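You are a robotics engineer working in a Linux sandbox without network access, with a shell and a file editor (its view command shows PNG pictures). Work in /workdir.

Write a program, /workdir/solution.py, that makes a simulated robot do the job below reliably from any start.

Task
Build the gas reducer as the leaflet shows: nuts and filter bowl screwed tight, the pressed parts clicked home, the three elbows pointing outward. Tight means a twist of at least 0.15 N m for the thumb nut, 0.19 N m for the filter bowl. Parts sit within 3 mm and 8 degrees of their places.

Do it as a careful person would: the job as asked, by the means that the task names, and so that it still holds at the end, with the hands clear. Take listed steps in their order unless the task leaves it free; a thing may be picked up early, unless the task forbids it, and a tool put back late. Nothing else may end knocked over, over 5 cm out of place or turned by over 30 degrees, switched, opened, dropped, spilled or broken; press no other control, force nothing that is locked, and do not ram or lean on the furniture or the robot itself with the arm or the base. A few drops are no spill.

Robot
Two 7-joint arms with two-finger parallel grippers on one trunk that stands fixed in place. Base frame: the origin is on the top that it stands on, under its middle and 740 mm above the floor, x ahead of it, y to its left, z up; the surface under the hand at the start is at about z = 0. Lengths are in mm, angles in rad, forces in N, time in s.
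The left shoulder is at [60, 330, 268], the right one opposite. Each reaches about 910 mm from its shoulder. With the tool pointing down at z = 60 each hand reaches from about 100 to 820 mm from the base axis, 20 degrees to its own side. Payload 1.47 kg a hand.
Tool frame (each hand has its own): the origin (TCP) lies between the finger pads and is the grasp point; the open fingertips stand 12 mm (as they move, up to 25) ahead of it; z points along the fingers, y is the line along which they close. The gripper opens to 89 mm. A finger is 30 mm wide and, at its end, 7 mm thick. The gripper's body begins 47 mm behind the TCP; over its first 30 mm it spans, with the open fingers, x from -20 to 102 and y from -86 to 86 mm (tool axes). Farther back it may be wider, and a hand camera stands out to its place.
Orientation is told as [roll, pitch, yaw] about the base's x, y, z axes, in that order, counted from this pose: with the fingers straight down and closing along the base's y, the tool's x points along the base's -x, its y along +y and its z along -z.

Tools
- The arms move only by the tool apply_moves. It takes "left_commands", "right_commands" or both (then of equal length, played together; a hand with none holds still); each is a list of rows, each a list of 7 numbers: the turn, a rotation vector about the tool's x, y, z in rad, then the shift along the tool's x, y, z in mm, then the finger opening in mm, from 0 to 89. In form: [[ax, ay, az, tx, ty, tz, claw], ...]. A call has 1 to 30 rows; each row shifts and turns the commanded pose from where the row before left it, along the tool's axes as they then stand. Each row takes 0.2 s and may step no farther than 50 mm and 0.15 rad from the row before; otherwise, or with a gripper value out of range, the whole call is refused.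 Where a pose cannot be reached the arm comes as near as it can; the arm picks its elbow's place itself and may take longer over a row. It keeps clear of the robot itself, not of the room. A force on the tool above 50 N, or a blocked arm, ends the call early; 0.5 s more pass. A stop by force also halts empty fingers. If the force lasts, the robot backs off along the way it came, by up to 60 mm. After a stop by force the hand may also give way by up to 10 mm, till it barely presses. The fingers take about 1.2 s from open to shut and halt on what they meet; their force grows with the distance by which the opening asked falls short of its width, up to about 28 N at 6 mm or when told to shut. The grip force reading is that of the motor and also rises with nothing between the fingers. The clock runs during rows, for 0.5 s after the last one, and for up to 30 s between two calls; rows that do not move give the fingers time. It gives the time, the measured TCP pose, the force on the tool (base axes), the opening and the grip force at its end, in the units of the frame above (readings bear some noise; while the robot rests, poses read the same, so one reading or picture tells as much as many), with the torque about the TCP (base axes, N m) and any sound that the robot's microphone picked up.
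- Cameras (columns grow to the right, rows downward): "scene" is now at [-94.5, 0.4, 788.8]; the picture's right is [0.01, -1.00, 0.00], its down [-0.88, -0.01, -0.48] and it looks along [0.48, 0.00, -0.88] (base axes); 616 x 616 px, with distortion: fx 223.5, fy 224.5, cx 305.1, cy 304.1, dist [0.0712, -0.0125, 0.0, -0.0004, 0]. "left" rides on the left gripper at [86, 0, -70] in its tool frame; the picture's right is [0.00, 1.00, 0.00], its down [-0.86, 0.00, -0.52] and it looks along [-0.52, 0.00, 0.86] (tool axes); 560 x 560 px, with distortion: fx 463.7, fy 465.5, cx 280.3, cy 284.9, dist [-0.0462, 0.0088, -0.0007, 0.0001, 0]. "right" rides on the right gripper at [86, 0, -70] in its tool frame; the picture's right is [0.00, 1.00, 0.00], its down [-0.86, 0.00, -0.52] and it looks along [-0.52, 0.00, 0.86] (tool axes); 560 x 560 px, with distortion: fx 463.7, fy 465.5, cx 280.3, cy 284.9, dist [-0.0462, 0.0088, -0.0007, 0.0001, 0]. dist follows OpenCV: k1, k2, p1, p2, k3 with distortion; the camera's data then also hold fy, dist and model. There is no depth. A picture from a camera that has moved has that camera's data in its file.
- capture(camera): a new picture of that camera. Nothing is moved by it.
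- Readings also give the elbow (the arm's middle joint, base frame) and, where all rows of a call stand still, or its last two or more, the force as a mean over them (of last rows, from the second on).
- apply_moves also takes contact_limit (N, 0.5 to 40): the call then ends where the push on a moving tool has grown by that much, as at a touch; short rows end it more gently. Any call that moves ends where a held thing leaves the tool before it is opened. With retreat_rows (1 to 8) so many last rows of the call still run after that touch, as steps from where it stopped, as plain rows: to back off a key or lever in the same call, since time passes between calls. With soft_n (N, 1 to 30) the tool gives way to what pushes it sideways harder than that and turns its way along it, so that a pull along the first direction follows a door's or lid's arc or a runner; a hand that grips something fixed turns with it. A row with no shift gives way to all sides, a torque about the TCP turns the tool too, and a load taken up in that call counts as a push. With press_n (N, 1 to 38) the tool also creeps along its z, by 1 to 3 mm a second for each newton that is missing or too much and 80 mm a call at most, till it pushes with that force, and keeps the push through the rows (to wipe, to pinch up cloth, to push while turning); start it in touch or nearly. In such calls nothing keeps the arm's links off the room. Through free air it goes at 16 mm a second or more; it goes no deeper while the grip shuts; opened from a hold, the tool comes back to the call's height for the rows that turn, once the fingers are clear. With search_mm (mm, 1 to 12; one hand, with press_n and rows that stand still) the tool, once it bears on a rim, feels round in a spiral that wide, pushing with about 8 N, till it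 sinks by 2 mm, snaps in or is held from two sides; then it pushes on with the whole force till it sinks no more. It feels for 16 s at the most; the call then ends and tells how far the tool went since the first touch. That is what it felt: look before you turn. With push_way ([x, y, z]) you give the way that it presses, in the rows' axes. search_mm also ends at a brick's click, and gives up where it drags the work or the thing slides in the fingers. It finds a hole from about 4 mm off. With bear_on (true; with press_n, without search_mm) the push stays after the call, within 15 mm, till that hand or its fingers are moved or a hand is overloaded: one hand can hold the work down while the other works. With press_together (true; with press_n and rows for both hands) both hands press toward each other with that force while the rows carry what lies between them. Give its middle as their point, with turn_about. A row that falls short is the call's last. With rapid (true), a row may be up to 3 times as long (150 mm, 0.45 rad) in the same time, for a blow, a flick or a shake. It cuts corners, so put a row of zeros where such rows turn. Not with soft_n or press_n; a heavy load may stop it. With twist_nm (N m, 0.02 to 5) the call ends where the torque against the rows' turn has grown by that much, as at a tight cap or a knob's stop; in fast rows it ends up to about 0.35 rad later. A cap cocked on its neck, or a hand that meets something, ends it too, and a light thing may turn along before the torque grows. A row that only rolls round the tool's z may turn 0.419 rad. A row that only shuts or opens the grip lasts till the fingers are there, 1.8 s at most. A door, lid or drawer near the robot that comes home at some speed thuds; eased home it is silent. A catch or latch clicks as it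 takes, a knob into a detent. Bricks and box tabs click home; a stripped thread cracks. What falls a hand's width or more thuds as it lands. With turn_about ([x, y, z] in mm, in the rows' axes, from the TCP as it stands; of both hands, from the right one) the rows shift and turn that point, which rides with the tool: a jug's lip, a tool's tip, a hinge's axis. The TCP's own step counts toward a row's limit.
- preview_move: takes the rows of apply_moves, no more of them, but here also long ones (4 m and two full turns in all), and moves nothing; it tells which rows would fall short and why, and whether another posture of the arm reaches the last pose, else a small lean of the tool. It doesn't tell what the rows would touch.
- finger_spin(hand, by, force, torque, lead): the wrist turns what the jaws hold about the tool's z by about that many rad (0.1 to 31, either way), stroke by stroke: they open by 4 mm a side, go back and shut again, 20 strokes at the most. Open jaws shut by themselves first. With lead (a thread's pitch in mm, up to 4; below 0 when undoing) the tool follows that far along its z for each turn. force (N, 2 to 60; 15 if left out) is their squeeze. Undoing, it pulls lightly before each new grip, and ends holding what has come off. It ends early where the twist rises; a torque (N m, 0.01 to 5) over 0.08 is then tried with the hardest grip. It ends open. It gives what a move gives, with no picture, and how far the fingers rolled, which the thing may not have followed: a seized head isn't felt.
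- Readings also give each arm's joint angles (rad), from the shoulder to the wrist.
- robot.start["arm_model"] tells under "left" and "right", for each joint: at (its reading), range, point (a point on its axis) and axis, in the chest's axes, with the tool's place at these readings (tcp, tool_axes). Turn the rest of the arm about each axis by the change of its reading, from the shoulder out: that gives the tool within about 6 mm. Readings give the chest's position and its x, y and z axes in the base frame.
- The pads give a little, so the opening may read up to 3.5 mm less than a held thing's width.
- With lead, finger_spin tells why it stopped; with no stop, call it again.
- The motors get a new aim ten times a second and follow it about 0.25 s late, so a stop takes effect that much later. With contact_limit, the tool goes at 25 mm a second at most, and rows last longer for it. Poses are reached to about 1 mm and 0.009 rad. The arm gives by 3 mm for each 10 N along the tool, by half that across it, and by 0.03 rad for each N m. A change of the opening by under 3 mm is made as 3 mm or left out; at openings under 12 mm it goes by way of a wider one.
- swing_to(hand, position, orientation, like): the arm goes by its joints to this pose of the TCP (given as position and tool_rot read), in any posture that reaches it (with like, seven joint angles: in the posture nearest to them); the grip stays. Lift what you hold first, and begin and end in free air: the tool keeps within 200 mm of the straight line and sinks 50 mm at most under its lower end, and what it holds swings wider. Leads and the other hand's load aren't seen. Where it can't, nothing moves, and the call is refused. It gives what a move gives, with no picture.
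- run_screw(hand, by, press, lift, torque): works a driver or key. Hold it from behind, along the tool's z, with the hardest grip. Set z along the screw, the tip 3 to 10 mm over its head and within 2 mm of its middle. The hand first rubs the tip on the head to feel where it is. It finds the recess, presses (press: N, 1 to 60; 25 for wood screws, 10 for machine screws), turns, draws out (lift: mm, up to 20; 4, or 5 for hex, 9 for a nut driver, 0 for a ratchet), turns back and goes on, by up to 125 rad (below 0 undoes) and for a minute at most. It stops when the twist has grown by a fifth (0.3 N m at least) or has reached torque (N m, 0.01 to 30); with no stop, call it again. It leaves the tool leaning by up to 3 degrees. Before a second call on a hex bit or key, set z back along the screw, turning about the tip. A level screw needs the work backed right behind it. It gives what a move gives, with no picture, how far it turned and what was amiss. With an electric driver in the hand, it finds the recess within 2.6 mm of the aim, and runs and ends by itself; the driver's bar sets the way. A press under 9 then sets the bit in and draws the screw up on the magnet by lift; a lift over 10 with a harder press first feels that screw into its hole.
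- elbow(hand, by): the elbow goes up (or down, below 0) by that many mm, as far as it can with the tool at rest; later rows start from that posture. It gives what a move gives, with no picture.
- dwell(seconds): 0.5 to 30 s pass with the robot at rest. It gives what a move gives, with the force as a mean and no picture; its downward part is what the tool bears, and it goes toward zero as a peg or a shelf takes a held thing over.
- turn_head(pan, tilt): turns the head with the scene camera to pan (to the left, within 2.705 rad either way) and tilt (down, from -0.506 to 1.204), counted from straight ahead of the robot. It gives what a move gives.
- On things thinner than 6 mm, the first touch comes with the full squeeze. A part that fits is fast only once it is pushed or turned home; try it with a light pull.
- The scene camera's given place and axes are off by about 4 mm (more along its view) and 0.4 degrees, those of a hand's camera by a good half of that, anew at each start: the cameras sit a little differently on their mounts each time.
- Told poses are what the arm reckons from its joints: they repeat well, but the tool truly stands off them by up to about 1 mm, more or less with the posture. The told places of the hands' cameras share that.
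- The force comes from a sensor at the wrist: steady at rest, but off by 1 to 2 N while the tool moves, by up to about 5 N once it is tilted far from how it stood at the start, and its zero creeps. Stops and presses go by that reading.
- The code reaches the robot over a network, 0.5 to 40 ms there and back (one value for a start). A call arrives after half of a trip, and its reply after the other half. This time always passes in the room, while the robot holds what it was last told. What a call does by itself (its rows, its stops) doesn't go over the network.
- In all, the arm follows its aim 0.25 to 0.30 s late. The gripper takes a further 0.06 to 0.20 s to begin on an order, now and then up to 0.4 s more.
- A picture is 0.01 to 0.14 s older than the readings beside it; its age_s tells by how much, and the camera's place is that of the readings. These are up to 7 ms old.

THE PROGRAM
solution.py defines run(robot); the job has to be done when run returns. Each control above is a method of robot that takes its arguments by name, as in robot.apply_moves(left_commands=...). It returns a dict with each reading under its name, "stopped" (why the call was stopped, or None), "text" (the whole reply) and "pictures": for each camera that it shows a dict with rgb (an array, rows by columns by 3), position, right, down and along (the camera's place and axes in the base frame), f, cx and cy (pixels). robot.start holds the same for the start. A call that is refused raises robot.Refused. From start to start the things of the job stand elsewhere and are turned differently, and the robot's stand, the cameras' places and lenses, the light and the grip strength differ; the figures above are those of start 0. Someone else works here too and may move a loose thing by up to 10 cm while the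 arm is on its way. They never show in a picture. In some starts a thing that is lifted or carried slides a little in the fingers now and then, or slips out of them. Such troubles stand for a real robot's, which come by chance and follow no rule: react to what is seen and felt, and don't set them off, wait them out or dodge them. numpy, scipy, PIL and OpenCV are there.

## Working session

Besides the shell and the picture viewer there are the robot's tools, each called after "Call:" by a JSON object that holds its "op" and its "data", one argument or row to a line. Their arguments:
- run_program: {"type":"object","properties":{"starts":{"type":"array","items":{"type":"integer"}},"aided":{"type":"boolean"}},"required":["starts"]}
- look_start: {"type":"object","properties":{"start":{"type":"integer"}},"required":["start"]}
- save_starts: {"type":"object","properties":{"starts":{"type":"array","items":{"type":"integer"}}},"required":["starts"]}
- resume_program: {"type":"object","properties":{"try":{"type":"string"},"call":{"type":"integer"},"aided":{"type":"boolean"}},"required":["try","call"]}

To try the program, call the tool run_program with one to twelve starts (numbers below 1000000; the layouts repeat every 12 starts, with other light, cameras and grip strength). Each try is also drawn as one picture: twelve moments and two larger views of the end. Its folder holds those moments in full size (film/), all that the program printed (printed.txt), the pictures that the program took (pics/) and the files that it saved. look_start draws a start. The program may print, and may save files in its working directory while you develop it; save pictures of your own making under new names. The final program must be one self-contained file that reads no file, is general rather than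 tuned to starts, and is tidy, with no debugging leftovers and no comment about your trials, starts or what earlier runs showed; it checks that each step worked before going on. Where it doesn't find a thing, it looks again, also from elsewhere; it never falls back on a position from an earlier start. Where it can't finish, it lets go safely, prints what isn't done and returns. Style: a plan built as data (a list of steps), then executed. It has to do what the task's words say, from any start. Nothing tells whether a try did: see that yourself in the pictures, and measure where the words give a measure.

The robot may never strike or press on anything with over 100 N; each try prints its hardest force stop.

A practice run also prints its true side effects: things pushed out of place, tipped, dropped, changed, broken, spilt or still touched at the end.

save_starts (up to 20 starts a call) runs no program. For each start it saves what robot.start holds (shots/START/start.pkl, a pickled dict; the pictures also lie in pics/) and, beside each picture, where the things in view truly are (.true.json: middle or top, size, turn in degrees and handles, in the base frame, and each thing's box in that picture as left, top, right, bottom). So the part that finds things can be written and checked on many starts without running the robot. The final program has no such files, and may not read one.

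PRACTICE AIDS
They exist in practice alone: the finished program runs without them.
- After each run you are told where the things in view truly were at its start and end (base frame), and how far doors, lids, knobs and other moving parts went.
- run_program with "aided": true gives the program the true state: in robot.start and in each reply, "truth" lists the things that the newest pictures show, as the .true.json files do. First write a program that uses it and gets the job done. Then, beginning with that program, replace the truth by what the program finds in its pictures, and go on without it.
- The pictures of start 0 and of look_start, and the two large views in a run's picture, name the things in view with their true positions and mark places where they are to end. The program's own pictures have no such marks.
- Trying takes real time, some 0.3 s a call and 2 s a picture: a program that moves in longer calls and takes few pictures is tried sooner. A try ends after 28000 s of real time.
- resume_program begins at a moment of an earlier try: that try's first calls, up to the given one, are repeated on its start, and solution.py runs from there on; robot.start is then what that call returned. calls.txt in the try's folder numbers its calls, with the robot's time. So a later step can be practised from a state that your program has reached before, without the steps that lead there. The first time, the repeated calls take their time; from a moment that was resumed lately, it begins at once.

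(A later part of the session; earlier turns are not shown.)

View /tmp/a.png

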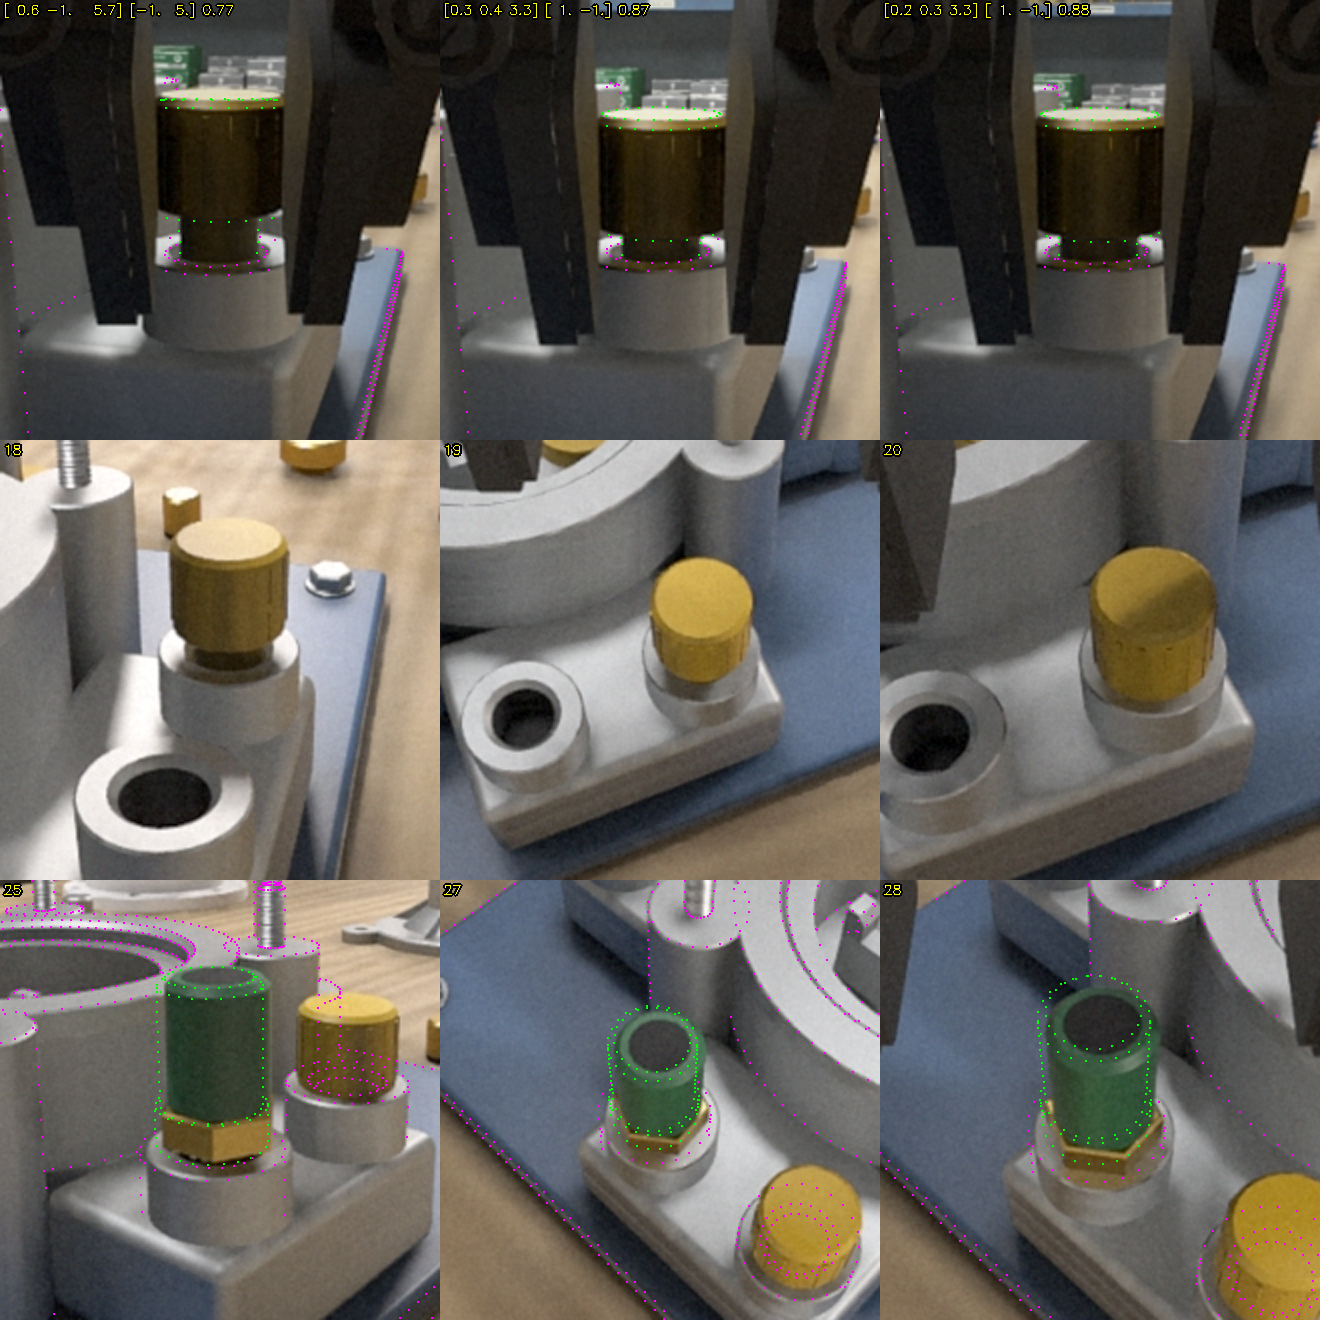

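```bash
cd /workdir/dev && wc -l src/*.py harness.py tools.py && cat src/00_head.py src/10_geometry.py src/15_shapes.py src/20_view.py
```

```text
    12 src/00_head.py
    94 src/10_geometry.py
   153 src/15_shapes.py
   232 src/20_view.py
   134 src/30_models.py
   188 src/35_scan.py
   301 src/40_motion.py
    44 src/45_plan.py
   223 src/50_bench.py
   287 src/60_job.py
   269 src/70_build.py
    46 harness.py
   106 tools.py
  2089 total
"""Builds the gas reducer as its leaflet shows."""

import itertools
from dataclasses import dataclass, field
from functools import cached_property, lru_cache

import cv2
import numpy as np
from scipy import ndimage
from scipy.spatial import ConvexHull, cKDTree
from scipy.spatial.transform import Rotation

# ---------------------------------------------------------------- geometry

EX, EY, EZ = np.eye(3)
DOWN = np.diag([-1.0, 1.0, -1.0])


def first(entry):
    return entry[0]


def vec(*values):
    return np.array(values, float)


def norm(v):
    return float(np.linalg.norm(v))


def unit(v):
    return v / np.maximum(np.linalg.norm(v, axis=-1, keepdims=True), 1e-12)


def wrap(angle, period=2 * np.pi):
    return (angle + period / 2) % period - period / 2


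def turn(rotvec):
    return cv2.Rodrigues(np.asarray(rotvec, float))[0]


def rotvec(R):
    return Rotation.from_matrix(R).as_rotvec()


def angle_between(a, b):
    return float(np.arccos(np.clip(unit(a) @ unit(b), -1, 1)))


def heading(v):
    return float(np.arctan2(v[1], v[0]))


def yaws(count):
    return np.arange(count) * 2 * np.pi / count


def swing(a, b):
    """The shortest turn that takes direction a to direction b."""
    return turn(unit(np.cross(a, b)) * angle_between(a, b))


def attitude(yaw, tilt=0.0):
    """Tool axes; a positive tilt raises the camera's side of the hand."""
    return turn(EZ * yaw) @ turn(EY * tilt) @ DOWN


class Pose:
    def __init__(self, p=(0, 0, 0), R=None):
        self.p = np.array(p, float)
        self.R = np.eye(3) if R is None else np.array(R, float)

    def __call__(self, points):
        return np.asarray(points, float) @ self.R.T + self.p

    def __matmul__(self, other):
        return Pose(self(other.p), self.R @ other.R)

    @property
    def inv(self):
        return Pose(-self.R.T @ self.p, self.R.T)

    @property
    def axis(self):
        return self.R[:, 2]

    @property
    def yaw(self):
        return heading(self.R[:, 1]) - np.pi / 2

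    def shifted(self, by):
        return Pose(self.p + by, self.R)

    def raised(self, by):
        return self.shifted(EZ * by)

    def turned(self, by, about):
        Q = turn(by)
        return Pose(about + Q @ (self.p - about), Q @ self.R)


def flat_pose(x, y, z=0.0, yaw=0.0):
    return Pose((x, y, z), turn(EZ * yaw))


# ---------------------------------------------------------------- shapes

@dataclass
class Piece:
    """A skin of quadrilaterals: corners[i, j] is corner j of ring i, rings counted from the underside."""
    corners: np.ndarray
    colour: str
    smooth: bool = True
    drawn: bool = True

    def at(self, pose):
        return Piece(pose(self.corners), self.colour, self.smooth, self.drawn)

    @cached_property
    def dots(self):
        """The corners, and further points along the long edges."""
        here = self.corners.reshape(-1, 3)
        return np.vstack([here] + [spread(here, np.roll(self.corners, 1, k).reshape(-1, 3), 15)[0] for k in (0, 1)])


def lathe(colour, profile, x=0.0, y=0.0, sides=None, drawn=True):
    """A turned piece from (radius, height) pairs that run out along the underside, up, and in along the top."""
    r, z = np.array(profile, float).T
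    count = sides or (24 if r.max() < 14 else 48)
    a = np.arange(count) * 2 * np.pi / count
    r = r * (1 if sides else 1 + 3.3 / count ** 2)
    corners = np.stack([np.outer(r, np.cos(a)) + x, np.outer(r, np.sin(a)) + y, np.outer(z, np.ones(count))], -1)
    return Piece(corners, colour, not sides, drawn)


def rod(colour, radius, z0, z1, x=0.0, y=0.0, bevel=0.0, **options):
    edge = [(radius, z1 - bevel), (radius - bevel, z1)] if bevel else [(radius, z1)]
    return lathe(colour, [(0, z0), (radius, z0), *edge, (0, z1)], x, y, **options)


def tube(colour, inner, outer, z0, z1, x=0.0, y=0.0):
    half = (z0 + z1) / 2
    return lathe(colour, [(inner, half), (inner, z0), (outer, z0), (outer, z1), (inner, z1), (inner, half)], x, y)


def brick(colour, x0, x1, y0, y1, z0, z1, drawn=True):
    (x0, x1), (y0, y1) = sorted((x0, x1)), sorted((y0, y1))
    ring = np.array([(x0, y0), (x1, y0), (x1, y1), (x0, y1)], float)
    middle = np.tile(ring.mean(0), (4, 1))
    rings = [np.c_[xy, np.full(4, z)] for xy, z in ((middle, z0), (ring, z0), (ring, z1), (middle, z1))]
    return Piece(np.array(rings), colour, False, drawn)


def wedge(colour, toe, heel, half_width, z0, z1):
    """A piece that rises along x from its toe to its upright heel."""
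    piece = brick(colour, toe, heel, -half_width, half_width, z0, z1)
    piece.corners[2:, :, 0] = heel - (heel - piece.corners[2:, :, 0]) * 0.005
    return piece


def spread(starts, ends, spacing):
    """Evenly spaced points on line segments, with the segment and the length that each stands for."""
    lengths = np.linalg.norm(ends - starts, axis=1)
    counts = np.where(lengths > 0.05, np.maximum(1, np.round(lengths / spacing)), 0).astype(int)
    owner = np.repeat(np.arange(len(starts)), counts)
    share = (np.arange(counts.sum()) - np.repeat(np.cumsum(counts) - counts, counts) + 0.5) / counts[owner]
    return starts[owner] + (ends - starts)[owner] * share[:, None], owner, (lengths / np.maximum(counts, 1))[owner]


class Shape:
    def __init__(self, *pieces, spacing=1.6):
        self.pieces, self.spacing = pieces, spacing
        quads, normals, colours, edges = [], [], [], []
        for piece in pieces:
            here, beside = piece.corners, np.roll(piece.corners, -1, 1)
            quad = np.stack([here[:-1], beside[:-1], beside[1:], here[1:]], 2)
            normal = unit(np.cross(quad[:, :, 2] - quad[:, :, 0], quad[:, :, 3] - quad[:, :, 1]))
            quads.append(quad.reshape(-1, 4, 3))
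            normals.append(normal.reshape(-1, 3))
            colours += [piece.colour] * len(quads[-1])
            rings = (here[1:-1], beside[1:-1], normal[:-1], normal[1:], True)
            seams = (here[:-1], here[1:], np.roll(normal, 1, 1), normal, not piece.smooth)
            for *arrays, creased in (rings, seams) if piece.drawn else ():
                a, b, left, right = (array.reshape(-1, 3) for array in arrays)
                points, i, lengths = spread(a, b, spacing)
                sharp = creased & ((left * right).sum(1) < 0.8)
                edges.append((points, unit(b - a)[i], left[i], right[i], sharp[i], lengths))
        self.quads, self.normals = np.vstack(quads), np.vstack(normals)
        self.palette, self.colours = np.unique(colours, return_inverse=True)
        self.points, self.ways, self.left, self.right, self.sharp, self.lengths = map(np.concatenate, zip(*edges))
        self.corners = np.unique(self.quads.reshape(-1, 3).round(2), axis=0)
        self.middle = (self.corners.min(0) + self.corners.max(0)) / 2
        self.half = self.corners.max(0) - self.middle
        self.radius = float(np.linalg.norm(self.corners - self.middle, axis=1).max())

    @cached_property
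    def patches(self):
        """Points spread over the surface, with their normals, colours and areas."""
        a, b, c, d = self.quads.transpose(1, 0, 2)
        low, high = (a + b) / 2, (c + d) / 2
        middles, strip, heights = spread(low, high, self.spacing)
        share = np.linalg.norm(middles - low[strip], axis=1) / np.linalg.norm(high - low, axis=1)[strip]
        starts, ends = (u[strip] + (v - u)[strip] * share[:, None] for u, v in ((a, d), (b, c)))
        points, row, widths = spread(starts, ends, self.spacing)
        return points, self.normals[strip[row]], self.colours[strip[row]], widths * heights[row]

    def thinned(self, spacing):
        points = np.r_[self.corners, self.points, self.patches[0]]
        return points[np.unique((points / spacing).round(), axis=0, return_index=True)[1]]

    @cached_property
    def balls(self):
        points = self.thinned(5)
        return np.c_[points, np.zeros(len(points))]

    @cached_property
    def tree(self):
        return cKDTree(self.thinned(1.5))

    @cached_property
    def weight_centre(self):
        points, _, _, areas = self.patches
        return np.average(points, 0, areas)

    def resting(self, R, xy, floor=0.0):
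        """The pose, turned by R, that has the middle over xy and the lowest point on the floor."""
        return Pose((*(xy[:2] - (R @ self.middle)[:2]), floor - (self.corners @ R[2]).min()), R)

    def hides(self, eye, points):
        """Which points lie behind this shape as seen from the eye, all in the shape's own frame."""
        hidden = np.zeros(len(points), bool)
        sight = points - eye
        reach = np.linalg.norm(sight, axis=1)
        sight = sight / reach[:, None]
        near = np.flatnonzero(np.linalg.norm(np.cross(sight, self.middle - eye), axis=1) < self.radius)
        offsets = ((self.quads[:, 0] - eye) * self.normals).sum(1)
        facing = offsets < 0
        corners, normals, offsets = unit(self.quads[facing] - eye), self.normals[facing], offsets[facing]
        centres = unit(corners.sum(1))
        i, j = np.nonzero(sight[near] @ centres.T >= np.einsum("qck,qk->qc", corners, centres).min(1))
        i = near[i]
        walls = np.cross(corners, np.roll(corners, -1, 1))
        inside = (np.einsum("nck,nk->nc", walls[j], sight[i]) <= 1e-12).all(1)
        slope = np.minimum((normals[j] * sight[i]).sum(1), -1e-9)
        hidden[i[inside & (offsets[j] / slope < reach[i] - 0.7)]] = True
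        return hidden


@lru_cache(maxsize=64)
def finger_shape(opening, margin=0.0):
    tip, half, m = tip_reach(opening), opening / 2, margin
    return Shape(*(brick("black", -wide - m, wide + m, side * (half + inner - m), side * (half + outer + m),
                         tip - back, tip - front + m)
                   for side in (-1, 1)
                   for wide, inner, outer, front, back in ((15, 0, 6.5, 0, 41), (8, 6, 12.5, 10, 41),
                                                           (16, 0, 19, 39, 75), (8, 12, 48, 44, 85))))


# ---------------------------------------------------------------- pictures

LENS_PLACE = vec(86, 0, -70)
LENS_WAY = unit(vec(-0.52, 0, 0.86))
LENS_TILT = angle_between(LENS_WAY, EZ)
TONES = np.array([(1 / 3, 1 / 3, 1 / 3), (1.5, -1.5, 0), (0.5, 0.5, -1)], np.float32)  # lightness, red, yellow

# Each colour runs from shade to glare through these tints (see View.tints).
COLOURS = {
    "wood": [(-1.1, 0.02, 0.03), (0, 0, 0), (0.25, -0.02, -0.03)],
    "brass": [(-1.9, 0.25, 0.6), (-1, 0.22, 0.85), (-0.6, 0.07, 0.48), (0.2, 0.05, 0.44), (0.45, -0.13, 0.2),
              (0.55, -0.16, -0.2)],
    "yellow": [(-0.5, 0.1, 1.2), (0, 0.06, 1.1), (0.1, 0.05, 0.8), (0.3, 0, 0.5)],
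    "green": [(-1.2, -0.45, 0.1), (-0.4, -0.66, 0.12), (0, -0.4, -0.08)],
    "red": [(-1.3, 0.6, -0.15), (-0.7, 0.8, -0.12), (-0.6, 0.6, -0.18), (-0.2, 0.4, -0.2)],
    "orange": [(-1.3, 0.5, 0.5), (-0.8, 0.33, 0.2), (0.1, 0.3, 0.18), (0.4, 0.08, 0.06)],
    "blue": [(-1.7, -0.35, -0.5), (-0.7, -0.52, -0.65), (-0.6, -0.36, -0.48), (-0.1, -0.3, -0.42)],
    "grey": [(-0.9, -0.14, -0.23), (0.55, -0.17, -0.26)],
    "black": [(-2.1, -0.1, -0.17), (-0.7, -0.15, -0.27)],
    "slate": [(-1.4, -0.16, -0.26), (-0.3, -0.19, -0.3)],
    "white": [(-0.2, -0.13, -0.19), (0.5, -0.14, -0.22)],
}
TINT_SPREAD, TINT_LEAST, TINT_MOST = vec(0.36, 0.06, 0.09), vec(-2.6, -1, -0.9), vec(1, 1.2, 1.7)


def tint_cells(tints):
    cells = (np.clip(tints, TINT_LEAST, TINT_MOST) - TINT_LEAST) * (3 / TINT_SPREAD)
    return tuple(np.moveaxis(cells.round().astype(np.int16), -1, 0))


@lru_cache(maxsize=None)
def likeness_table(colour):
    line = np.array(COLOURS[colour], float)
    elsewhere = np.ones(np.add(tint_cells(TINT_MOST), 1), bool)
    elsewhere[tint_cells(spread(line[:-1], line[1:], 0.01)[0])] = False
    return np.exp(-(ndimage.distance_transform_edt(elsewhere) / 5) ** 3).astype(np.float32)


def viewpoint(target, distance, yaw, tilt=LENS_TILT):
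    """The tool pose from which the hand's camera has the target in the middle of its picture."""
    R = attitude(yaw, tilt)
    return Pose(target - R @ (LENS_PLACE + LENS_WAY * distance), R)


@dataclass
class Mount:
    """How a camera truly sits, in the frame in which it is told to sit, and how it shows the table's wood."""
    error: Pose = field(default_factory=Pose)
    wood: tuple = (5.0, 0.16, 0.28)


class View:
    def __init__(self, picture, mount, tool=None, opening=None):
        self.rgb = np.ascontiguousarray(picture["rgb"], np.uint8)
        u, _, v = np.linalg.svd(np.array([picture[name] for name in ("right", "down", "along")], float).T)
        self.told = Pose(picture["position"], u @ v)
        self.focal = vec(picture["f"], picture.get("fy", picture["f"]))
        self.centre = vec(picture["cx"], picture["cy"])
        self.dist = np.array(picture.get("dist", np.zeros(5)), float)
        self.size = vec(*self.rgb.shape[1::-1])
        self.mount, self.tool, self.opening = mount, tool, opening

    @property
    def pose(self):
        return self.told @ self.mount.error

    def pixels(self, local):
        depth = np.maximum(local[..., 2], 1.0)
        x, y = np.clip(local[..., 0] / depth, -1.6, 1.6), np.clip(local[..., 1] / depth, -1.6, 1.6)
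        k1, k2, p1, p2, k3 = self.dist
        r = x * x + y * y
        gain = 1 + r * (k1 + r * (k2 + r * k3))
        bent = (x * gain + 2 * p1 * x * y + p2 * (r + 2 * x * x), y * gain + p1 * (r + 2 * y * y) + 2 * p2 * x * y)
        return np.stack(bent, -1) * self.focal + self.centre

    def project(self, points):
        return self.pixels(self.pose.inv(points))

    def rays(self, pixels):
        ideal = (np.asarray(pixels, float).reshape(-1, 1, 2) - self.centre) / self.focal
        flat = cv2.undistortPoints(ideal, np.eye(3), self.dist)[:, 0]
        return unit(np.c_[flat, np.ones(len(flat))]) @ self.pose.R.T

    def on_level(self, pixels, height=0.0):
        rays, eye = self.rays(pixels), self.pose.p
        return eye + rays * ((height - eye[2]) / np.minimum(rays[:, 2:], -1e-3))

    @cached_property
    def soft(self):
        return cv2.GaussianBlur(self.rgb.astype(np.float32), (0, 0), 0.6)

    @cached_property
    def tints(self):
        """Lightness, red over green and green over blue: logarithms, counted from those of the table's wood."""
        red, green, blue = np.log(cv2.GaussianBlur(self.soft, (0, 0), 0.6) + 8).transpose(2, 0, 1)
        tints = np.dstack([green, red - green, green - blue])
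        wooden = (np.abs(tints - (5.0, 0.16, 0.28)) < (0.7, 0.1, 0.1)).all(2)
        if wooden.mean() > 0.08:
            self.mount.wood = np.median(tints[wooden], axis=0)
        return tint_cells(tints - self.mount.wood)

    def likeness(self, colour):
        return likeness_table(colour)[self.tints]

    def covered(self, pieces, margin):
        """A mask of the pixels within the margin of any of the (piece, pose) pairs."""
        mask = np.zeros(self.rgb.shape[:2], np.uint8)
        for piece, pose in pieces:
            local = (self.pose.inv @ pose)(piece.dots)
            local = local[(np.abs(local[:, :2]) < 1.6 * local[:, 2:]).all(1)]
            if len(local) > 2:
                cv2.fillConvexPoly(mask, cv2.convexHull(self.pixels(local).round().astype(np.int32)), 1)
        return cv2.dilate(mask, np.ones((2 * margin + 1,) * 2)) > 0

    @property
    def fingers(self):
        return [(finger_shape(round(self.opening * 2) / 2, 0.9), self.tool)] if self.tool else []

    def sample(self, image, pixels):
        if not pixels.size:
            return np.zeros(pixels.shape[:-1] + image.shape[2:])
        flat = pixels.reshape(-1, pixels.shape[-2], 2).astype(np.float32)
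        values = cv2.remap(image, flat, None, cv2.INTER_LINEAR, borderMode=cv2.BORDER_REPLICATE)
        return values.reshape(pixels.shape[:-1] + image.shape[2:])

    def sees(self, points, things=()):
        """Which points are in the picture and hidden neither by the fingers nor by the (shape, pose) pairs."""
        pixels = self.project(points)
        seen = ((pixels > 3) & (pixels < self.size - 4)).all(1) & (self.pose.inv(points)[:, 2] > 20)
        for shape, pose in [*things, *self.fingers]:
            back = pose.inv
            seen[seen] = ~shape.hides(back(self.pose.p), back(points[seen]))
        return seen

    def contour(self, shape, pose, others=()):
        """The indices of the shape's edge points that show as an outline or a crease."""
        sight = unit(pose.inv(self.pose.p) - shape.points)
        left, right = (sight * shape.left).sum(1) > 0, (sight * shape.right).sum(1) > 0
        picks = np.flatnonzero((left != right) | (shape.sharp & left))
        return picks[self.sees(pose(shape.points[picks]), [(shape, pose), *others])]

    def edge_profiles(self, points, ways, reach):
        """The strength of the picture's edges across each projected edge point, in steps of half a pixel."""
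        pixels = self.project(points)
        along = self.project(points + ways * 0.1) - pixels
        scale = np.linalg.norm(along, axis=1) * 10
        along = unit(along)
        across = along[:, ::-1] * (-1, 1)
        offsets = np.arange(-round(reach * 2) - 2, round(reach * 2) + 3) / 2
        lines = pixels[:, None] + across[:, None] * offsets[:, None]
        rgb = sum(self.sample(self.soft, lines + along[:, None] * s) for s in (-1.3, 0, 1.3)) / 3
        level = ndimage.uniform_filter1d(rgb, 15, axis=1, mode="nearest")[:, 1:-1] + 18
        change = ((rgb[:, 2:] - rgb[:, :-2]) / level) @ TONES.T
        return pixels, across, scale, offsets[1:-1], np.linalg.norm(change, axis=2)

    def match(self, shape, pose, picks, reach):
        """Pairs the picked edge points with the likeliest edge of the picture within reach."""
        points = shape.points[picks]
        pixels, across, scale, offsets, strength = self.edge_profiles(pose(points), shape.ways[picks] @ pose.R.T, reach)
        before, here, after = strength[:, :-2], strength[:, 1:-1], strength[:, 2:]
        liking = np.sqrt(here) * ((here >= before) & (here > after)) * np.exp(-(offsets[1:-1] / reach) ** 2)
        rows, best = np.arange(len(points)), liking.argmax(1)
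        a, b, c = before[rows, best], here[rows, best], after[rows, best]
        shift = offsets[1:-1][best] + np.clip(0.25 * (a - c) / np.minimum(a - 2 * b + c, -1e-9), -0.25, 0.25)
        trust = np.clip((b - 0.015) / 0.06, 0, 1) * (liking[rows, best] > 0)
        return Matches(self, points, pixels + across * shift[:, None], across, trust, shape.lengths[picks] * scale)


@dataclass
class Matches:
    view: View
    points: np.ndarray
    pixels: np.ndarray
    across: np.ndarray
    trust: np.ndarray
    lengths: np.ndarray

    def misses(self, pose, error):
        local = ((self.view.pose @ error).inv @ pose)(self.points)
        return ((self.view.pixels(local) - self.pixels) * self.across).sum(1)


@dataclass
class Fit:
    pose: Pose
    score: float
    shown: float


def fit(shape, pose, views, freedom, reaches=(8, 5, 3, 2), others=(), axes=None, mount=None):
    """Lays the shape's edges on those of the pictures.

    freedom is how far the pose is expected to be off: three shifts and three turns along the given axes.
    With mount, that camera's place on the hand is corrected as well. The score is the share of edges found.
    """
    axes = np.eye(3) if axes is None else axes
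    sigma = np.r_[freedom, (3, 3, 3, 0.005, 0.005, 0.005) if mount else np.zeros(6)]
    free = np.flatnonzero(sigma)
    total = np.zeros(len(free))

    def moved(step):
        d = np.zeros(12)
        d[free] = step * sigma[free]
        there = pose.turned(axes @ d[3:6], pose(shape.middle)).shifted(axes @ d[:3])
        return there, Pose(d[6:9], turn(d[9:]))

    def misses(step):
        return np.concatenate([m.misses(*moved(step)) for m in matches])

    for reach in reaches:
        picks = [view.contour(shape, pose, others) for view in views]
        if sum(map(len, picks)) < 6:
            return Fit(pose, 0.0, 0.0)
        for _ in range(2):
            matches = [view.match(shape, pose, pick, reach) for view, pick in zip(views, picks)]
            trust, lengths = (np.concatenate([getattr(m, name) for m in matches]) for name in ("trust", "lengths"))
            step = np.zeros(len(free))
            left = miss = misses(step)
            if not len(free):
                break
            J = np.stack([misses(row * 1e-3) - miss for row in np.eye(len(free))], 1) / 1e-3
            for _ in range(4):
                weight = 0.1 * trust * lengths / (1 + (left / (0.3 * reach)) ** 2) ** 2
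                step = -np.linalg.solve((J.T * weight) @ J + np.eye(len(free)), (J.T * weight) @ miss + total)
                left = miss + J @ step
            total += step
            pose, error = moved(step)
            if mount:
                mount.error = mount.error @ error
    return Fit(pose, float((trust * lengths * np.exp(-(left / 1.4) ** 2)).sum() / lengths.sum()), float(lengths.sum()))
```

```bash
cd /workdir/dev && cat src/30_models.py src/35_scan.py
```

```text
# ---------------------------------------------------------------- what stands on the table

# The body's frame: origin on the table under the middle of its rim, x toward the leaflet, y toward the filter.
STUDS = [(38.8, 38.8), (-38.8, -38.8), (-38.8, 38.8), (38.8, -38.8)]
INLET_PORT, SENSOR_PORT, GAS_PORT = (71.75, 18.8), (71.75, -18.8), (-71.7, 0.0)
WATER_PORTS = [(21.9, -79.6), (-21.9, -79.6)]
VALVE_SEAT, FORKS, FILTER_POST = (0.0, 16.9), (0.0, -12.0), (0.0, 87.4)
PLATE_TOP, PORT_TOP, RIM_TOP = 6.4, 40.8, 58.5

BODY = Shape(
    brick("blue", -91.5, 91.5, -111.4, 121.3, 0, PLATE_TOP),
    *(rod("grey", 8, PLATE_TOP, 12, x, y, drawn=False) for x in (-79, 79) for y in (-99, 109)),
    rod("grey", 44, PLATE_TOP, 29.5, drawn=False),
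    lathe("grey", [(0, 30), (47.65, 30), (47.65, RIM_TOP), (38.2, RIM_TOP), (36.7, 57), (36.7, 53.75),
                   (30.7, 53.75), (30.7, 30.1), (0, 30.1)]),
    *(rod("grey", 10.35, PLATE_TOP, RIM_TOP, *stud) for stud in STUDS),
    *(rod("grey", 2.9, RIM_TOP, 72, *stud, bevel=1) for stud in STUDS),
    *(brick("grey", 7.05 * side, 12.9 * side, -19.9, -4.1, 30.1, 45.8, drawn=False) for side in (-1, 1)),
    *(brick("grey", 7.05 * side, 12.9 * side, y, y + 3.4, 45.8, 52.6) for side in (-1, 1) for y in (-19.9, -7.5)),
    lathe("brass", [(11.85, 30.1), (11.85, 35.7), (7.7, 35.7), (6.45, 34.2), (6.45, 30.1)], *VALVE_SEAT),
    *(lathe("grey", [(11.15, 29), (11.15, PORT_TOP), (7.15, PORT_TOP), (5.85, 39.2), (5.85, 29)], *port)
      for port in (INLET_PORT, SENSOR_PORT, GAS_PORT, *WATER_PORTS)),
    *(brick("grey", *sides, PLATE_TOP, 29, drawn=False) for sides in
      ((-34.35, 34.35, -91.5, -35), (-83.2, -35, -12.7, 12.7), (35, 84.7, -30.9, 30.9), (-18.4, 18.4, 35, 87.4))),
    brick("brass", -8, 8, 107, 119, 10, 26, drawn=False),
    rod("grey", 20.95, PLATE_TOP, 32, *FILTER_POST),
    rod("brass", 14.6, 32, 37.8, *FILTER_POST, bevel=1),
    rod("grey", 3.75, 37.8, 75.5, *FILTER_POST, bevel=1.3),
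    spacing=3)

BLOCK_TOP = 14.0
BLOCK_HOLES = [(25.8, 0), (-25.8, 0), (25.8, 57.3), (-25.8, 57.3), (-25.8, -57.3)]
BLOCK = Shape(brick("slate", -51.6, 51.6, -90, 90, 0, BLOCK_TOP),
              *(lathe("slate", [(8, BLOCK_TOP), (5.85, BLOCK_TOP), (5.85, 5)], *hole) for hole in BLOCK_HOLES),
              spacing=3)

LEAFLET = Shape(wedge("white", 0, 150, 210, 0, 262), spacing=7)

ARM_FOOT = Shape(rod("white", 66, 0, 15), rod("white", 52, 15, 200), rod("white", 95, 200, 330),
                 brick("white", -95, 0, -25, 25, 0, 60), spacing=6)
ARM_LINK = Shape(lathe("white", [(80 * np.sin(a), -80 * np.cos(a)) for a in yaws(12)[:7]], sides=12), spacing=15)
HEAD_POLE = Shape(rod("grey", 51, 0, 60), rod("slate", 34, 60, 85), brick("slate", -35, 74, -27, 27, 85, 120),
                  rod("slate", 26, 0, 420).at(Pose((5, 0, 110), turn(EY * -0.35))), spacing=5)

ALONG_X, ALONG_Y = turn(EY * np.pi / 2), turn(EX * np.pi / 2)


def stem(colour):
    return lathe(colour, [(0, 0), (4.3, 0), (5.4, 1.1), (5.4, 9)])


def elbow(colour, barb):
    return Shape(stem(colour), rod(colour, 9.1, 9, 32.9, bevel=2.2),
                 rod(colour, barb, 6, 30.2, bevel=0.8).at(Pose((0, 0, 22.8), ALONG_X)))


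@dataclass
class Pinch:
    """Where the pads may close on a part: round its middle, along way (or any way across a round part)."""
    middle: tuple
    width: float
    depth: float  # how far the pads may reach past the middle
    way: tuple = None
    aside: float = 0.0  # how far from the pads' centre line the part is to sit


@dataclass(eq=False)
class Kind:
    """A sort of part. Its frame is that of the assembly: z up, origin in the middle of the underside."""
    name: str
    shape: Shape
    pinches: list
    folds: int = 0  # how often it looks the same in one turn about z; 0 for a round part
    lies: bool = False  # whether it is likelier to lie than to stand
    reversible: bool = False  # whether either end may be up

    @cached_property
    def rests(self):
        """The turns in which it can lie on a table, one for each steady side."""
        planes = ConvexHull(self.shape.corners).equations
        centre = self.shape.weight_centre
        heights = -planes @ np.r_[centre, 1]
        feet = centre + planes[:, :3] * heights[:, None]
        steady = (np.c_[feet, np.ones(len(feet))] @ planes.T).max(1) < 0.01
        downs = []
        for down in planes[steady, :3][np.argsort(heights[steady])]:
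            if self.folds != 1:
                down = turn(EZ * (wrap(heading(down), 2 * np.pi / (self.folds or 1e6)) - heading(down))) @ down
            if all(angle_between(down, other) > 0.5 for other in downs) and not (self.reversible and down[2] > 0.5):
                downs.append(down)
        return [swing(down, -EZ) if down[2] < 0.9999 else DOWN for down in downs]

    def usual(self, rest):
        return abs(rest[2, 2]) < 0.3 and abs(rest[2, 0]) < (0.5 if self.folds else 2) if self.lies else rest[2, 2] > 0.99


BUNG = Kind("inlet bung", Shape(stem("yellow"), rod("yellow", 8.75, 9, 24, bevel=1)),
            [Pinch((0, 0, 17), 17.5, 6.5), Pinch((0, 0, 12), 24, 6, (0, 0, 1))], lies=True)
SENSOR = Kind("temperature sensor",
              Shape(stem("brass"), rod("brass", 8.6, 9, 15), rod("green", 7.8, 15, 34.8, bevel=1.2)),
              [Pinch((0, 0, 27), 15.6, 6.5), Pinch((0, 0, 17.4), 34.8, 6, (0, 0, 1))], lies=True)
PIN = Kind("valve pin", Shape(rod("black", 5.85, 0, 2), rod("brass", 5.85, 2, 14.5, bevel=1)),
           [Pinch((0, 0, 11), 11.7, 3.8), Pinch((0, 0, 11), 11.7, 3.8, aside=4.6)])
LEVER = Kind("valve lever", Shape(brick("orange", -7.9, 36, -5.1, 5.1, 0, 7.5),
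                                  rod("grey", 2.2, -13.8, 13.8).at(Pose((0, 0, 2.6), ALONG_Y))),
             [Pinch((24, 0, 4.5), 10.2, 3.3, (0, 1, 0)), Pinch((14.05, 0, 4.5), 43.9, 3.3, (1, 0, 0))], folds=1)
DIAPHRAGM = Kind("diaphragm", Shape(lathe("red", [(0, 0), (35.75, 0), (35.75, 2.2), (21.6, 2.2)]),
                                    rod("grey", 21.6, 2.2, 4), rod("grey", 8.35, 4, 22, bevel=1.5)),
                 [Pinch((0, 0, 15), 16.7, 7)])
SPRING = Kind("main spring", Shape(tube("blue", 9.3, 12.15, 0, 29.7)), [Pinch((0, 0, 21), 24.3, 9)], reversible=True)
SPRING_SEAT = Kind("spring seat", Shape(rod("brass", 7.8, 0, 5), rod("brass", 12.4, 5, 14, bevel=1.1)),
                   [Pinch((0, 0, 10), 24.9, 4.5)])
COVER = Kind("cover", Shape(lathe("grey", [(0, 0), (46.8, 0), (46.8, 6.3), (31.7, 6.3), (18.6, 17), (18.6, 43),
                                           (17.6, 44), (0, 44)]), rod("brass", 6.8, 44, 53, bevel=1),
                            *(tube("grey", 3.45, 10.2, 0, 6.3, *stud) for stud in STUDS),
                            *(wedge("grey", -45, -18, 1.3, 6.3, 22).at(flat_pose(0, 0, 0, yaw)) for yaw in yaws(4))),
             [Pinch((0, 0, 33), 37.4, 12, way) for way in ((1, 1, 0), (1, -1, 0))], folds=4)
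NUT = Kind("thumb nut", Shape(lathe("brass", [(3.1, 6), (3.1, 0), (6.2, 0), (6.2, 2.9), (9.3, 2.9), (10.05, 3.7),
                                              (10.05, 12.4), (9.3, 13.2), (3.1, 13.2), (3.1, 6)])),
           [Pinch((0, 0, 9), 20.1, 4.8)])
CAP = Kind("adjuster cap", Shape(lathe("red", [(0, 9), (7.2, 9), (7.2, 0), (10.3, 0), (10.3, 11.9), (9, 13.2),
                                               (0, 13.2)])), [Pinch((0, 0, 8), 20.7, 5.5)])
ELEMENT = Kind("filter element", Shape(tube("grey", 4.6, 11.8, 0, 1.5), lathe("brass", [(11.5, 1.5), (11.5, 24.5)]),
                                       tube("grey", 4.6, 11.8, 24.5, 26)), [Pinch((0, 0, 18), 23.8, 8)], reversible=True)
MAGNET = Kind("ring magnet", Shape(tube("black", 4.6, 10.4, 0, 10)), [Pinch((0, 0, 6), 20.7, 4.3)], reversible=True)
BOWL = Kind("filter bowl", Shape(lathe("brass", [(0, 46), (15.2, 46), (15.2, 0), (18.75, 0), (18.75, 48.1),
                                                 (16.85, 50), (0, 50)])), [Pinch((0, 0, 37), 37.5, 12)], lies=True)
GAS_ELBOW, WATER_ELBOW = (
    Kind(name, elbow(colour, barb), [Pinch((0, 0, 24), 18.2, 10, (0, 1, 0)), Pinch((10.55, 0, 23.5), 39.3, 7, (1, 0, 0))],
         folds=1, lies=True) for name, colour, barb in (("gas elbow", "brass", 5.35), ("water elbow", "black", 6.65)))
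KINDS = (BUNG, SENSOR, PIN, LEVER, DIAPHRAGM, SPRING, SPRING_SEAT, COVER, NUT, CAP, ELEMENT, MAGNET, BOWL,
         GAS_ELBOW, WATER_ELBOW)


# ---------------------------------------------------------------- finding things in a picture

@dataclass(eq=False)
class Part:
    kind: Kind
    pose: Pose
    odds: dict = field(default_factory=dict)  # how well each kind matches what was seen, 1 for the best
    whole: bool = True
    view: View = None

    @property
    def thing(self):
        return self.kind.shape, self.pose

    @property
    def middle(self):
        return self.pose(self.kind.shape.middle)

    def overlaps(self, other):
        return norm((self.middle - other.middle)[:2]) < 0.6 * (self.kind.shape.radius + other.kind.shape.radius)


def pieces_of(things):
    return [(piece, pose) for shape, pose in things for piece in shape.pieces]


def table_outline(view):
    """The corners of the wooden top."""
    grid = np.stack(np.meshgrid(np.arange(-300, 1100, 5), np.arange(-1200, 1200, 5), 0.0), -1)[:, :, 0]
    wood = ndimage.binary_opening(view.sample(view.likeness("wood"), view.project(grid)) > 0.6, iterations=3)
    labels, count = ndimage.label(wood)
    if not count:
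        return None
    largest = labels == np.bincount(labels[wood]).argmax()
    return cv2.boxPoints(cv2.minAreaRect(grid[largest][:, :2].astype(np.float32)))


def floor_under(point, fixtures):
    """The height of what a loose part at this point lies on."""
    for shape, pose in fixtures:
        ground = shape.pieces[0].corners.reshape(-1, 3)
        x, y, _ = pose.inv(point)
        if shape in (BODY, BLOCK) and (ground.min(0)[:2] < (x, y)).all() and ((x, y) < ground.max(0)[:2]).all():
            return float(ground[:, 2].max())
    return 0.0


def refit(kind, pose, views, reaches, others=(), rocking=0.0):
    """Fits a part that rests on something; with rocking it may also stand higher, lower or aslant."""
    spins = kind.folds or abs(pose.axis[2]) < 0.98
    freedom = (5, 5, rocking * 20, rocking, rocking, 0.2 if spins else 0)
    return fit(kind.shape, pose, views, freedom, reaches, others)


class Scan:
    """A picture set against what is known to be in it; screens hide the table, fixtures may have parts on them."""

    def __init__(self, view, outline, screens, fixtures=()):
        self.view, self.fixtures = view, list(fixtures)
        self.open = self.on_table(outline) & ~view.covered(pieces_of([*screens, *view.fingers]), 6 if view.tool else 2)
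        self.open[[0, -1]] = self.open[:, [0, -1]] = False
        self.backdrop = view.likeness("wood")
        pieces = pieces_of(fixtures)
        for colour in {piece.colour for piece, _ in pieces}:
            there = view.covered([(piece, pose) for piece, pose in pieces if piece.colour == colour], 3)
            alike = ("grey", "black", "white", colour)
            self.backdrop = np.maximum(self.backdrop, there * np.minimum(sum(map(view.likeness, alike)), 1))
        self.gain = lru_cache(maxsize=None)(self.gain)

    def on_table(self, outline):
        columns, rows = (np.arange(1.5, size, 4) for size in self.view.size)
        points = self.view.on_level(np.stack(np.meshgrid(columns, rows), -1))[:, :2] - outline.mean(0)
        sides = np.diff(outline[:3], axis=0)
        inside = (np.abs(points @ unit(sides).T) < np.linalg.norm(sides, axis=1) / 2 - 12).all(1)
        return np.kron(inside.reshape(len(rows), -1), np.ones((4, 4), bool))

    def shows(self, points, margin=4):
        """Which points are in plain sight, with so many pixels to spare."""
        room = cv2.distanceTransform(self.open.astype(np.uint8), cv2.DIST_L2, 3)
        return (self.view.sample(room, self.view.project(points)) > margin) & self.view.sees(points, self.fixtures)

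    def gain(self, colour):
        """How much better this colour accounts for each pixel than what is known."""
        return (0.8 * self.view.likeness(colour) + 0.2 - self.backdrop) * self.open

    def placings(self, shape, turns, near, reach, floor=0.0):
        """For each turn of the shape: the area that it accounts for at best within reach, and its pose there."""
        view = self.view
        points, normals, colours, _ = shape.patches
        centre, eye = view.project(near[None])[0], view.pose.p
        cell = shape.spacing * 1.3
        step = cell * view.focal[0] / view.pose.inv(vec(*near[:2], shape.half[2]))[2]
        half, slide = int(shape.radius * 1.5 / cell) + 1, int(reach / cell) + 1
        offsets = np.arange(-half - slide, half + slide + 1) * step
        grid = np.stack(np.meshgrid(offsets, offsets), -1) + centre
        gains = [sum(view.sample(self.gain(colour), grid + np.multiply(shift, step)) / 4
                     for shift in itertools.product((-0.25, 0.25), repeat=2)) for colour in shape.palette]
        for R in turns:
            height = shape.resting(R, near, floor)(shape.middle)[2]
            pose = shape.resting(R, eye + (near - eye) * (height - eye[2]) / (near[2] - eye[2]), floor)
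            facing = ((pose.inv(eye) - points) * normals).sum(1) > 0
            local = (view.pose.inv @ pose)(points[facing])
            order = np.argsort(-local[:, 2])
            i, j = np.clip(((view.pixels(local[order]) - centre) / step).round().astype(int) + half, 0, 2 * half).T
            stamp = np.full((2 * half + 1,) * 2, -1)
            stamp[j, i] = colours[facing][order]
            areas = sum(cv2.matchTemplate(gain, np.float32(stamp == k), cv2.TM_CCORR) for k, gain in enumerate(gains))
            _, area, _, place = cv2.minMaxLoc(areas)
            middle = view.on_level(centre + np.subtract(place, slide) * step, height)[0]
            yield area * cell ** 2, shape.resting(R, middle, floor)

    def worth(self, shape, pose):
        """The area that the shape accounts for in this pose, and the area that it shows."""
        points, normals, colours, areas = shape.patches
        areas = areas * (unit(pose.inv(self.view.pose.p) - points) * normals).sum(1)
        shown = areas > 0
        shown[shown] = self.view.sees(pose(points[shown]), [(shape, pose), *self.fixtures])
        pixels = self.view.project(pose(points[shown]))
        gains = sum(self.view.sample(self.gain(name), pixels) * (colours[shown] == k)
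                    for k, name in enumerate(shape.palette))
        return float(gains @ areas[shown]), float(areas[shown].sum())

    def locate(self, shape, places):
        """The fit of a large thing that stands roughly square to the robot and near one of the places."""
        turns = [turn(EZ * yaw) for yaw in np.linspace(-0.6, 0.6, 13)]
        hits = [max(self.placings(shape, turns[::3], place, 110), key=first) for place in places]
        fits = []
        for _, pose in sorted(hits, key=first)[-6:]:
            area, pose = max(self.placings(shape, turns, pose(shape.middle), 40), key=first)
            found = fit(shape, pose, [self.view], (15, 15, 0, 0, 0, 0.1), (5, 3, 2))
            fits.append((area * found.score ** 2, found))
        return max(fits, key=first)[1]

    def identify(self, blob, kinds):
        """The part that best accounts for a patch of pixels, if any does."""
        view = self.view
        pixels = np.argwhere(blob)[:, ::-1]
        near = view.on_level(pixels.mean(0), 10)[0]
        floor = floor_under(near, self.fixtures)
        scale = view.focal[0] / view.pose.inv(near)[2]
        area, reach = len(pixels) / scale ** 2, np.ptp(pixels, axis=0).max() / scale / 2 + 6
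        hits = []
        for kind in kinds:
            alike = np.max([self.gain(colour)[blob] for colour in kind.shape.palette], 0).mean()
            if alike < 0.33 or kind.shape.radius ** 2 > 6 * area:
                continue
            for rest in kind.rests:
                count = 1 if abs(rest[2, 2]) > 0.99 and not kind.folds else 24
                turns = [turn(EZ * yaw) @ rest for yaw in yaws(count)[:6 if kind.folds * rest[2, 2] > 3.9 else None]]
                usual = kind.usual(rest)
                found = sorted(self.placings(kind.shape, turns, near, reach, floor), key=first, reverse=True)
                other_way = [hit for hit in found if norm(rotvec(hit[1].R.T @ found[0][1].R)) > 2.5]
                hits += [(worth * (1 if usual else 0.88), kind, pose, usual) for worth, pose in found[:1] + other_way[:1]]
        hits.sort(key=first, reverse=True)
        fits = []
        for rough, kind, pose, usual in hits[:8]:
            if rough > max(0.72 * hits[0][0], 25):
                found = refit(kind, pose, [view], (2 + 2 * scale, 2 + scale, 2), self.fixtures)
                worth, shown = self.worth(kind.shape, found.pose)
                if worth > 0.3 * shown and found.score > 0.25:
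                    fits.append((worth * (0.3 + found.score) * (1 if usual else 0.88), kind, found.pose))
        if not fits:
            return None
        best, kind, pose = max(fits, key=first)
        odds = {other: worth / best for worth, other, _ in sorted(fits, key=first)}
        return Part(kind, pose, odds, bool(self.open[ndimage.binary_dilation(blob, iterations=4)].all()))

    def parts(self, kinds):
        colours = {colour for kind in kinds for colour in kind.shape.palette}
        strange = cv2.GaussianBlur(np.max([self.gain(colour) for colour in colours], 0), (0, 0), 1.2)
        left, found = strange > 0.3, []
        least = 25 * (self.view.focal[0] / self.view.pose.p[2]) ** 2
        for _ in range(30):
            labels, count = ndimage.label(left)
            sizes = np.bincount(labels[left], minlength=1)
            if sizes.max() < least:
                break
            blob = labels == sizes.argmax()
            part = self.identify(blob, kinds)
            taken = self.view.covered(pieces_of([part.thing]), 3) if part else blob
            if part and (taken & blob).any():
                found.append(part)
                for colour in colours:
                    self.gain(colour)[taken] = 0
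            left &= ~(taken if (taken & blob).any() else blob)
        return found
```

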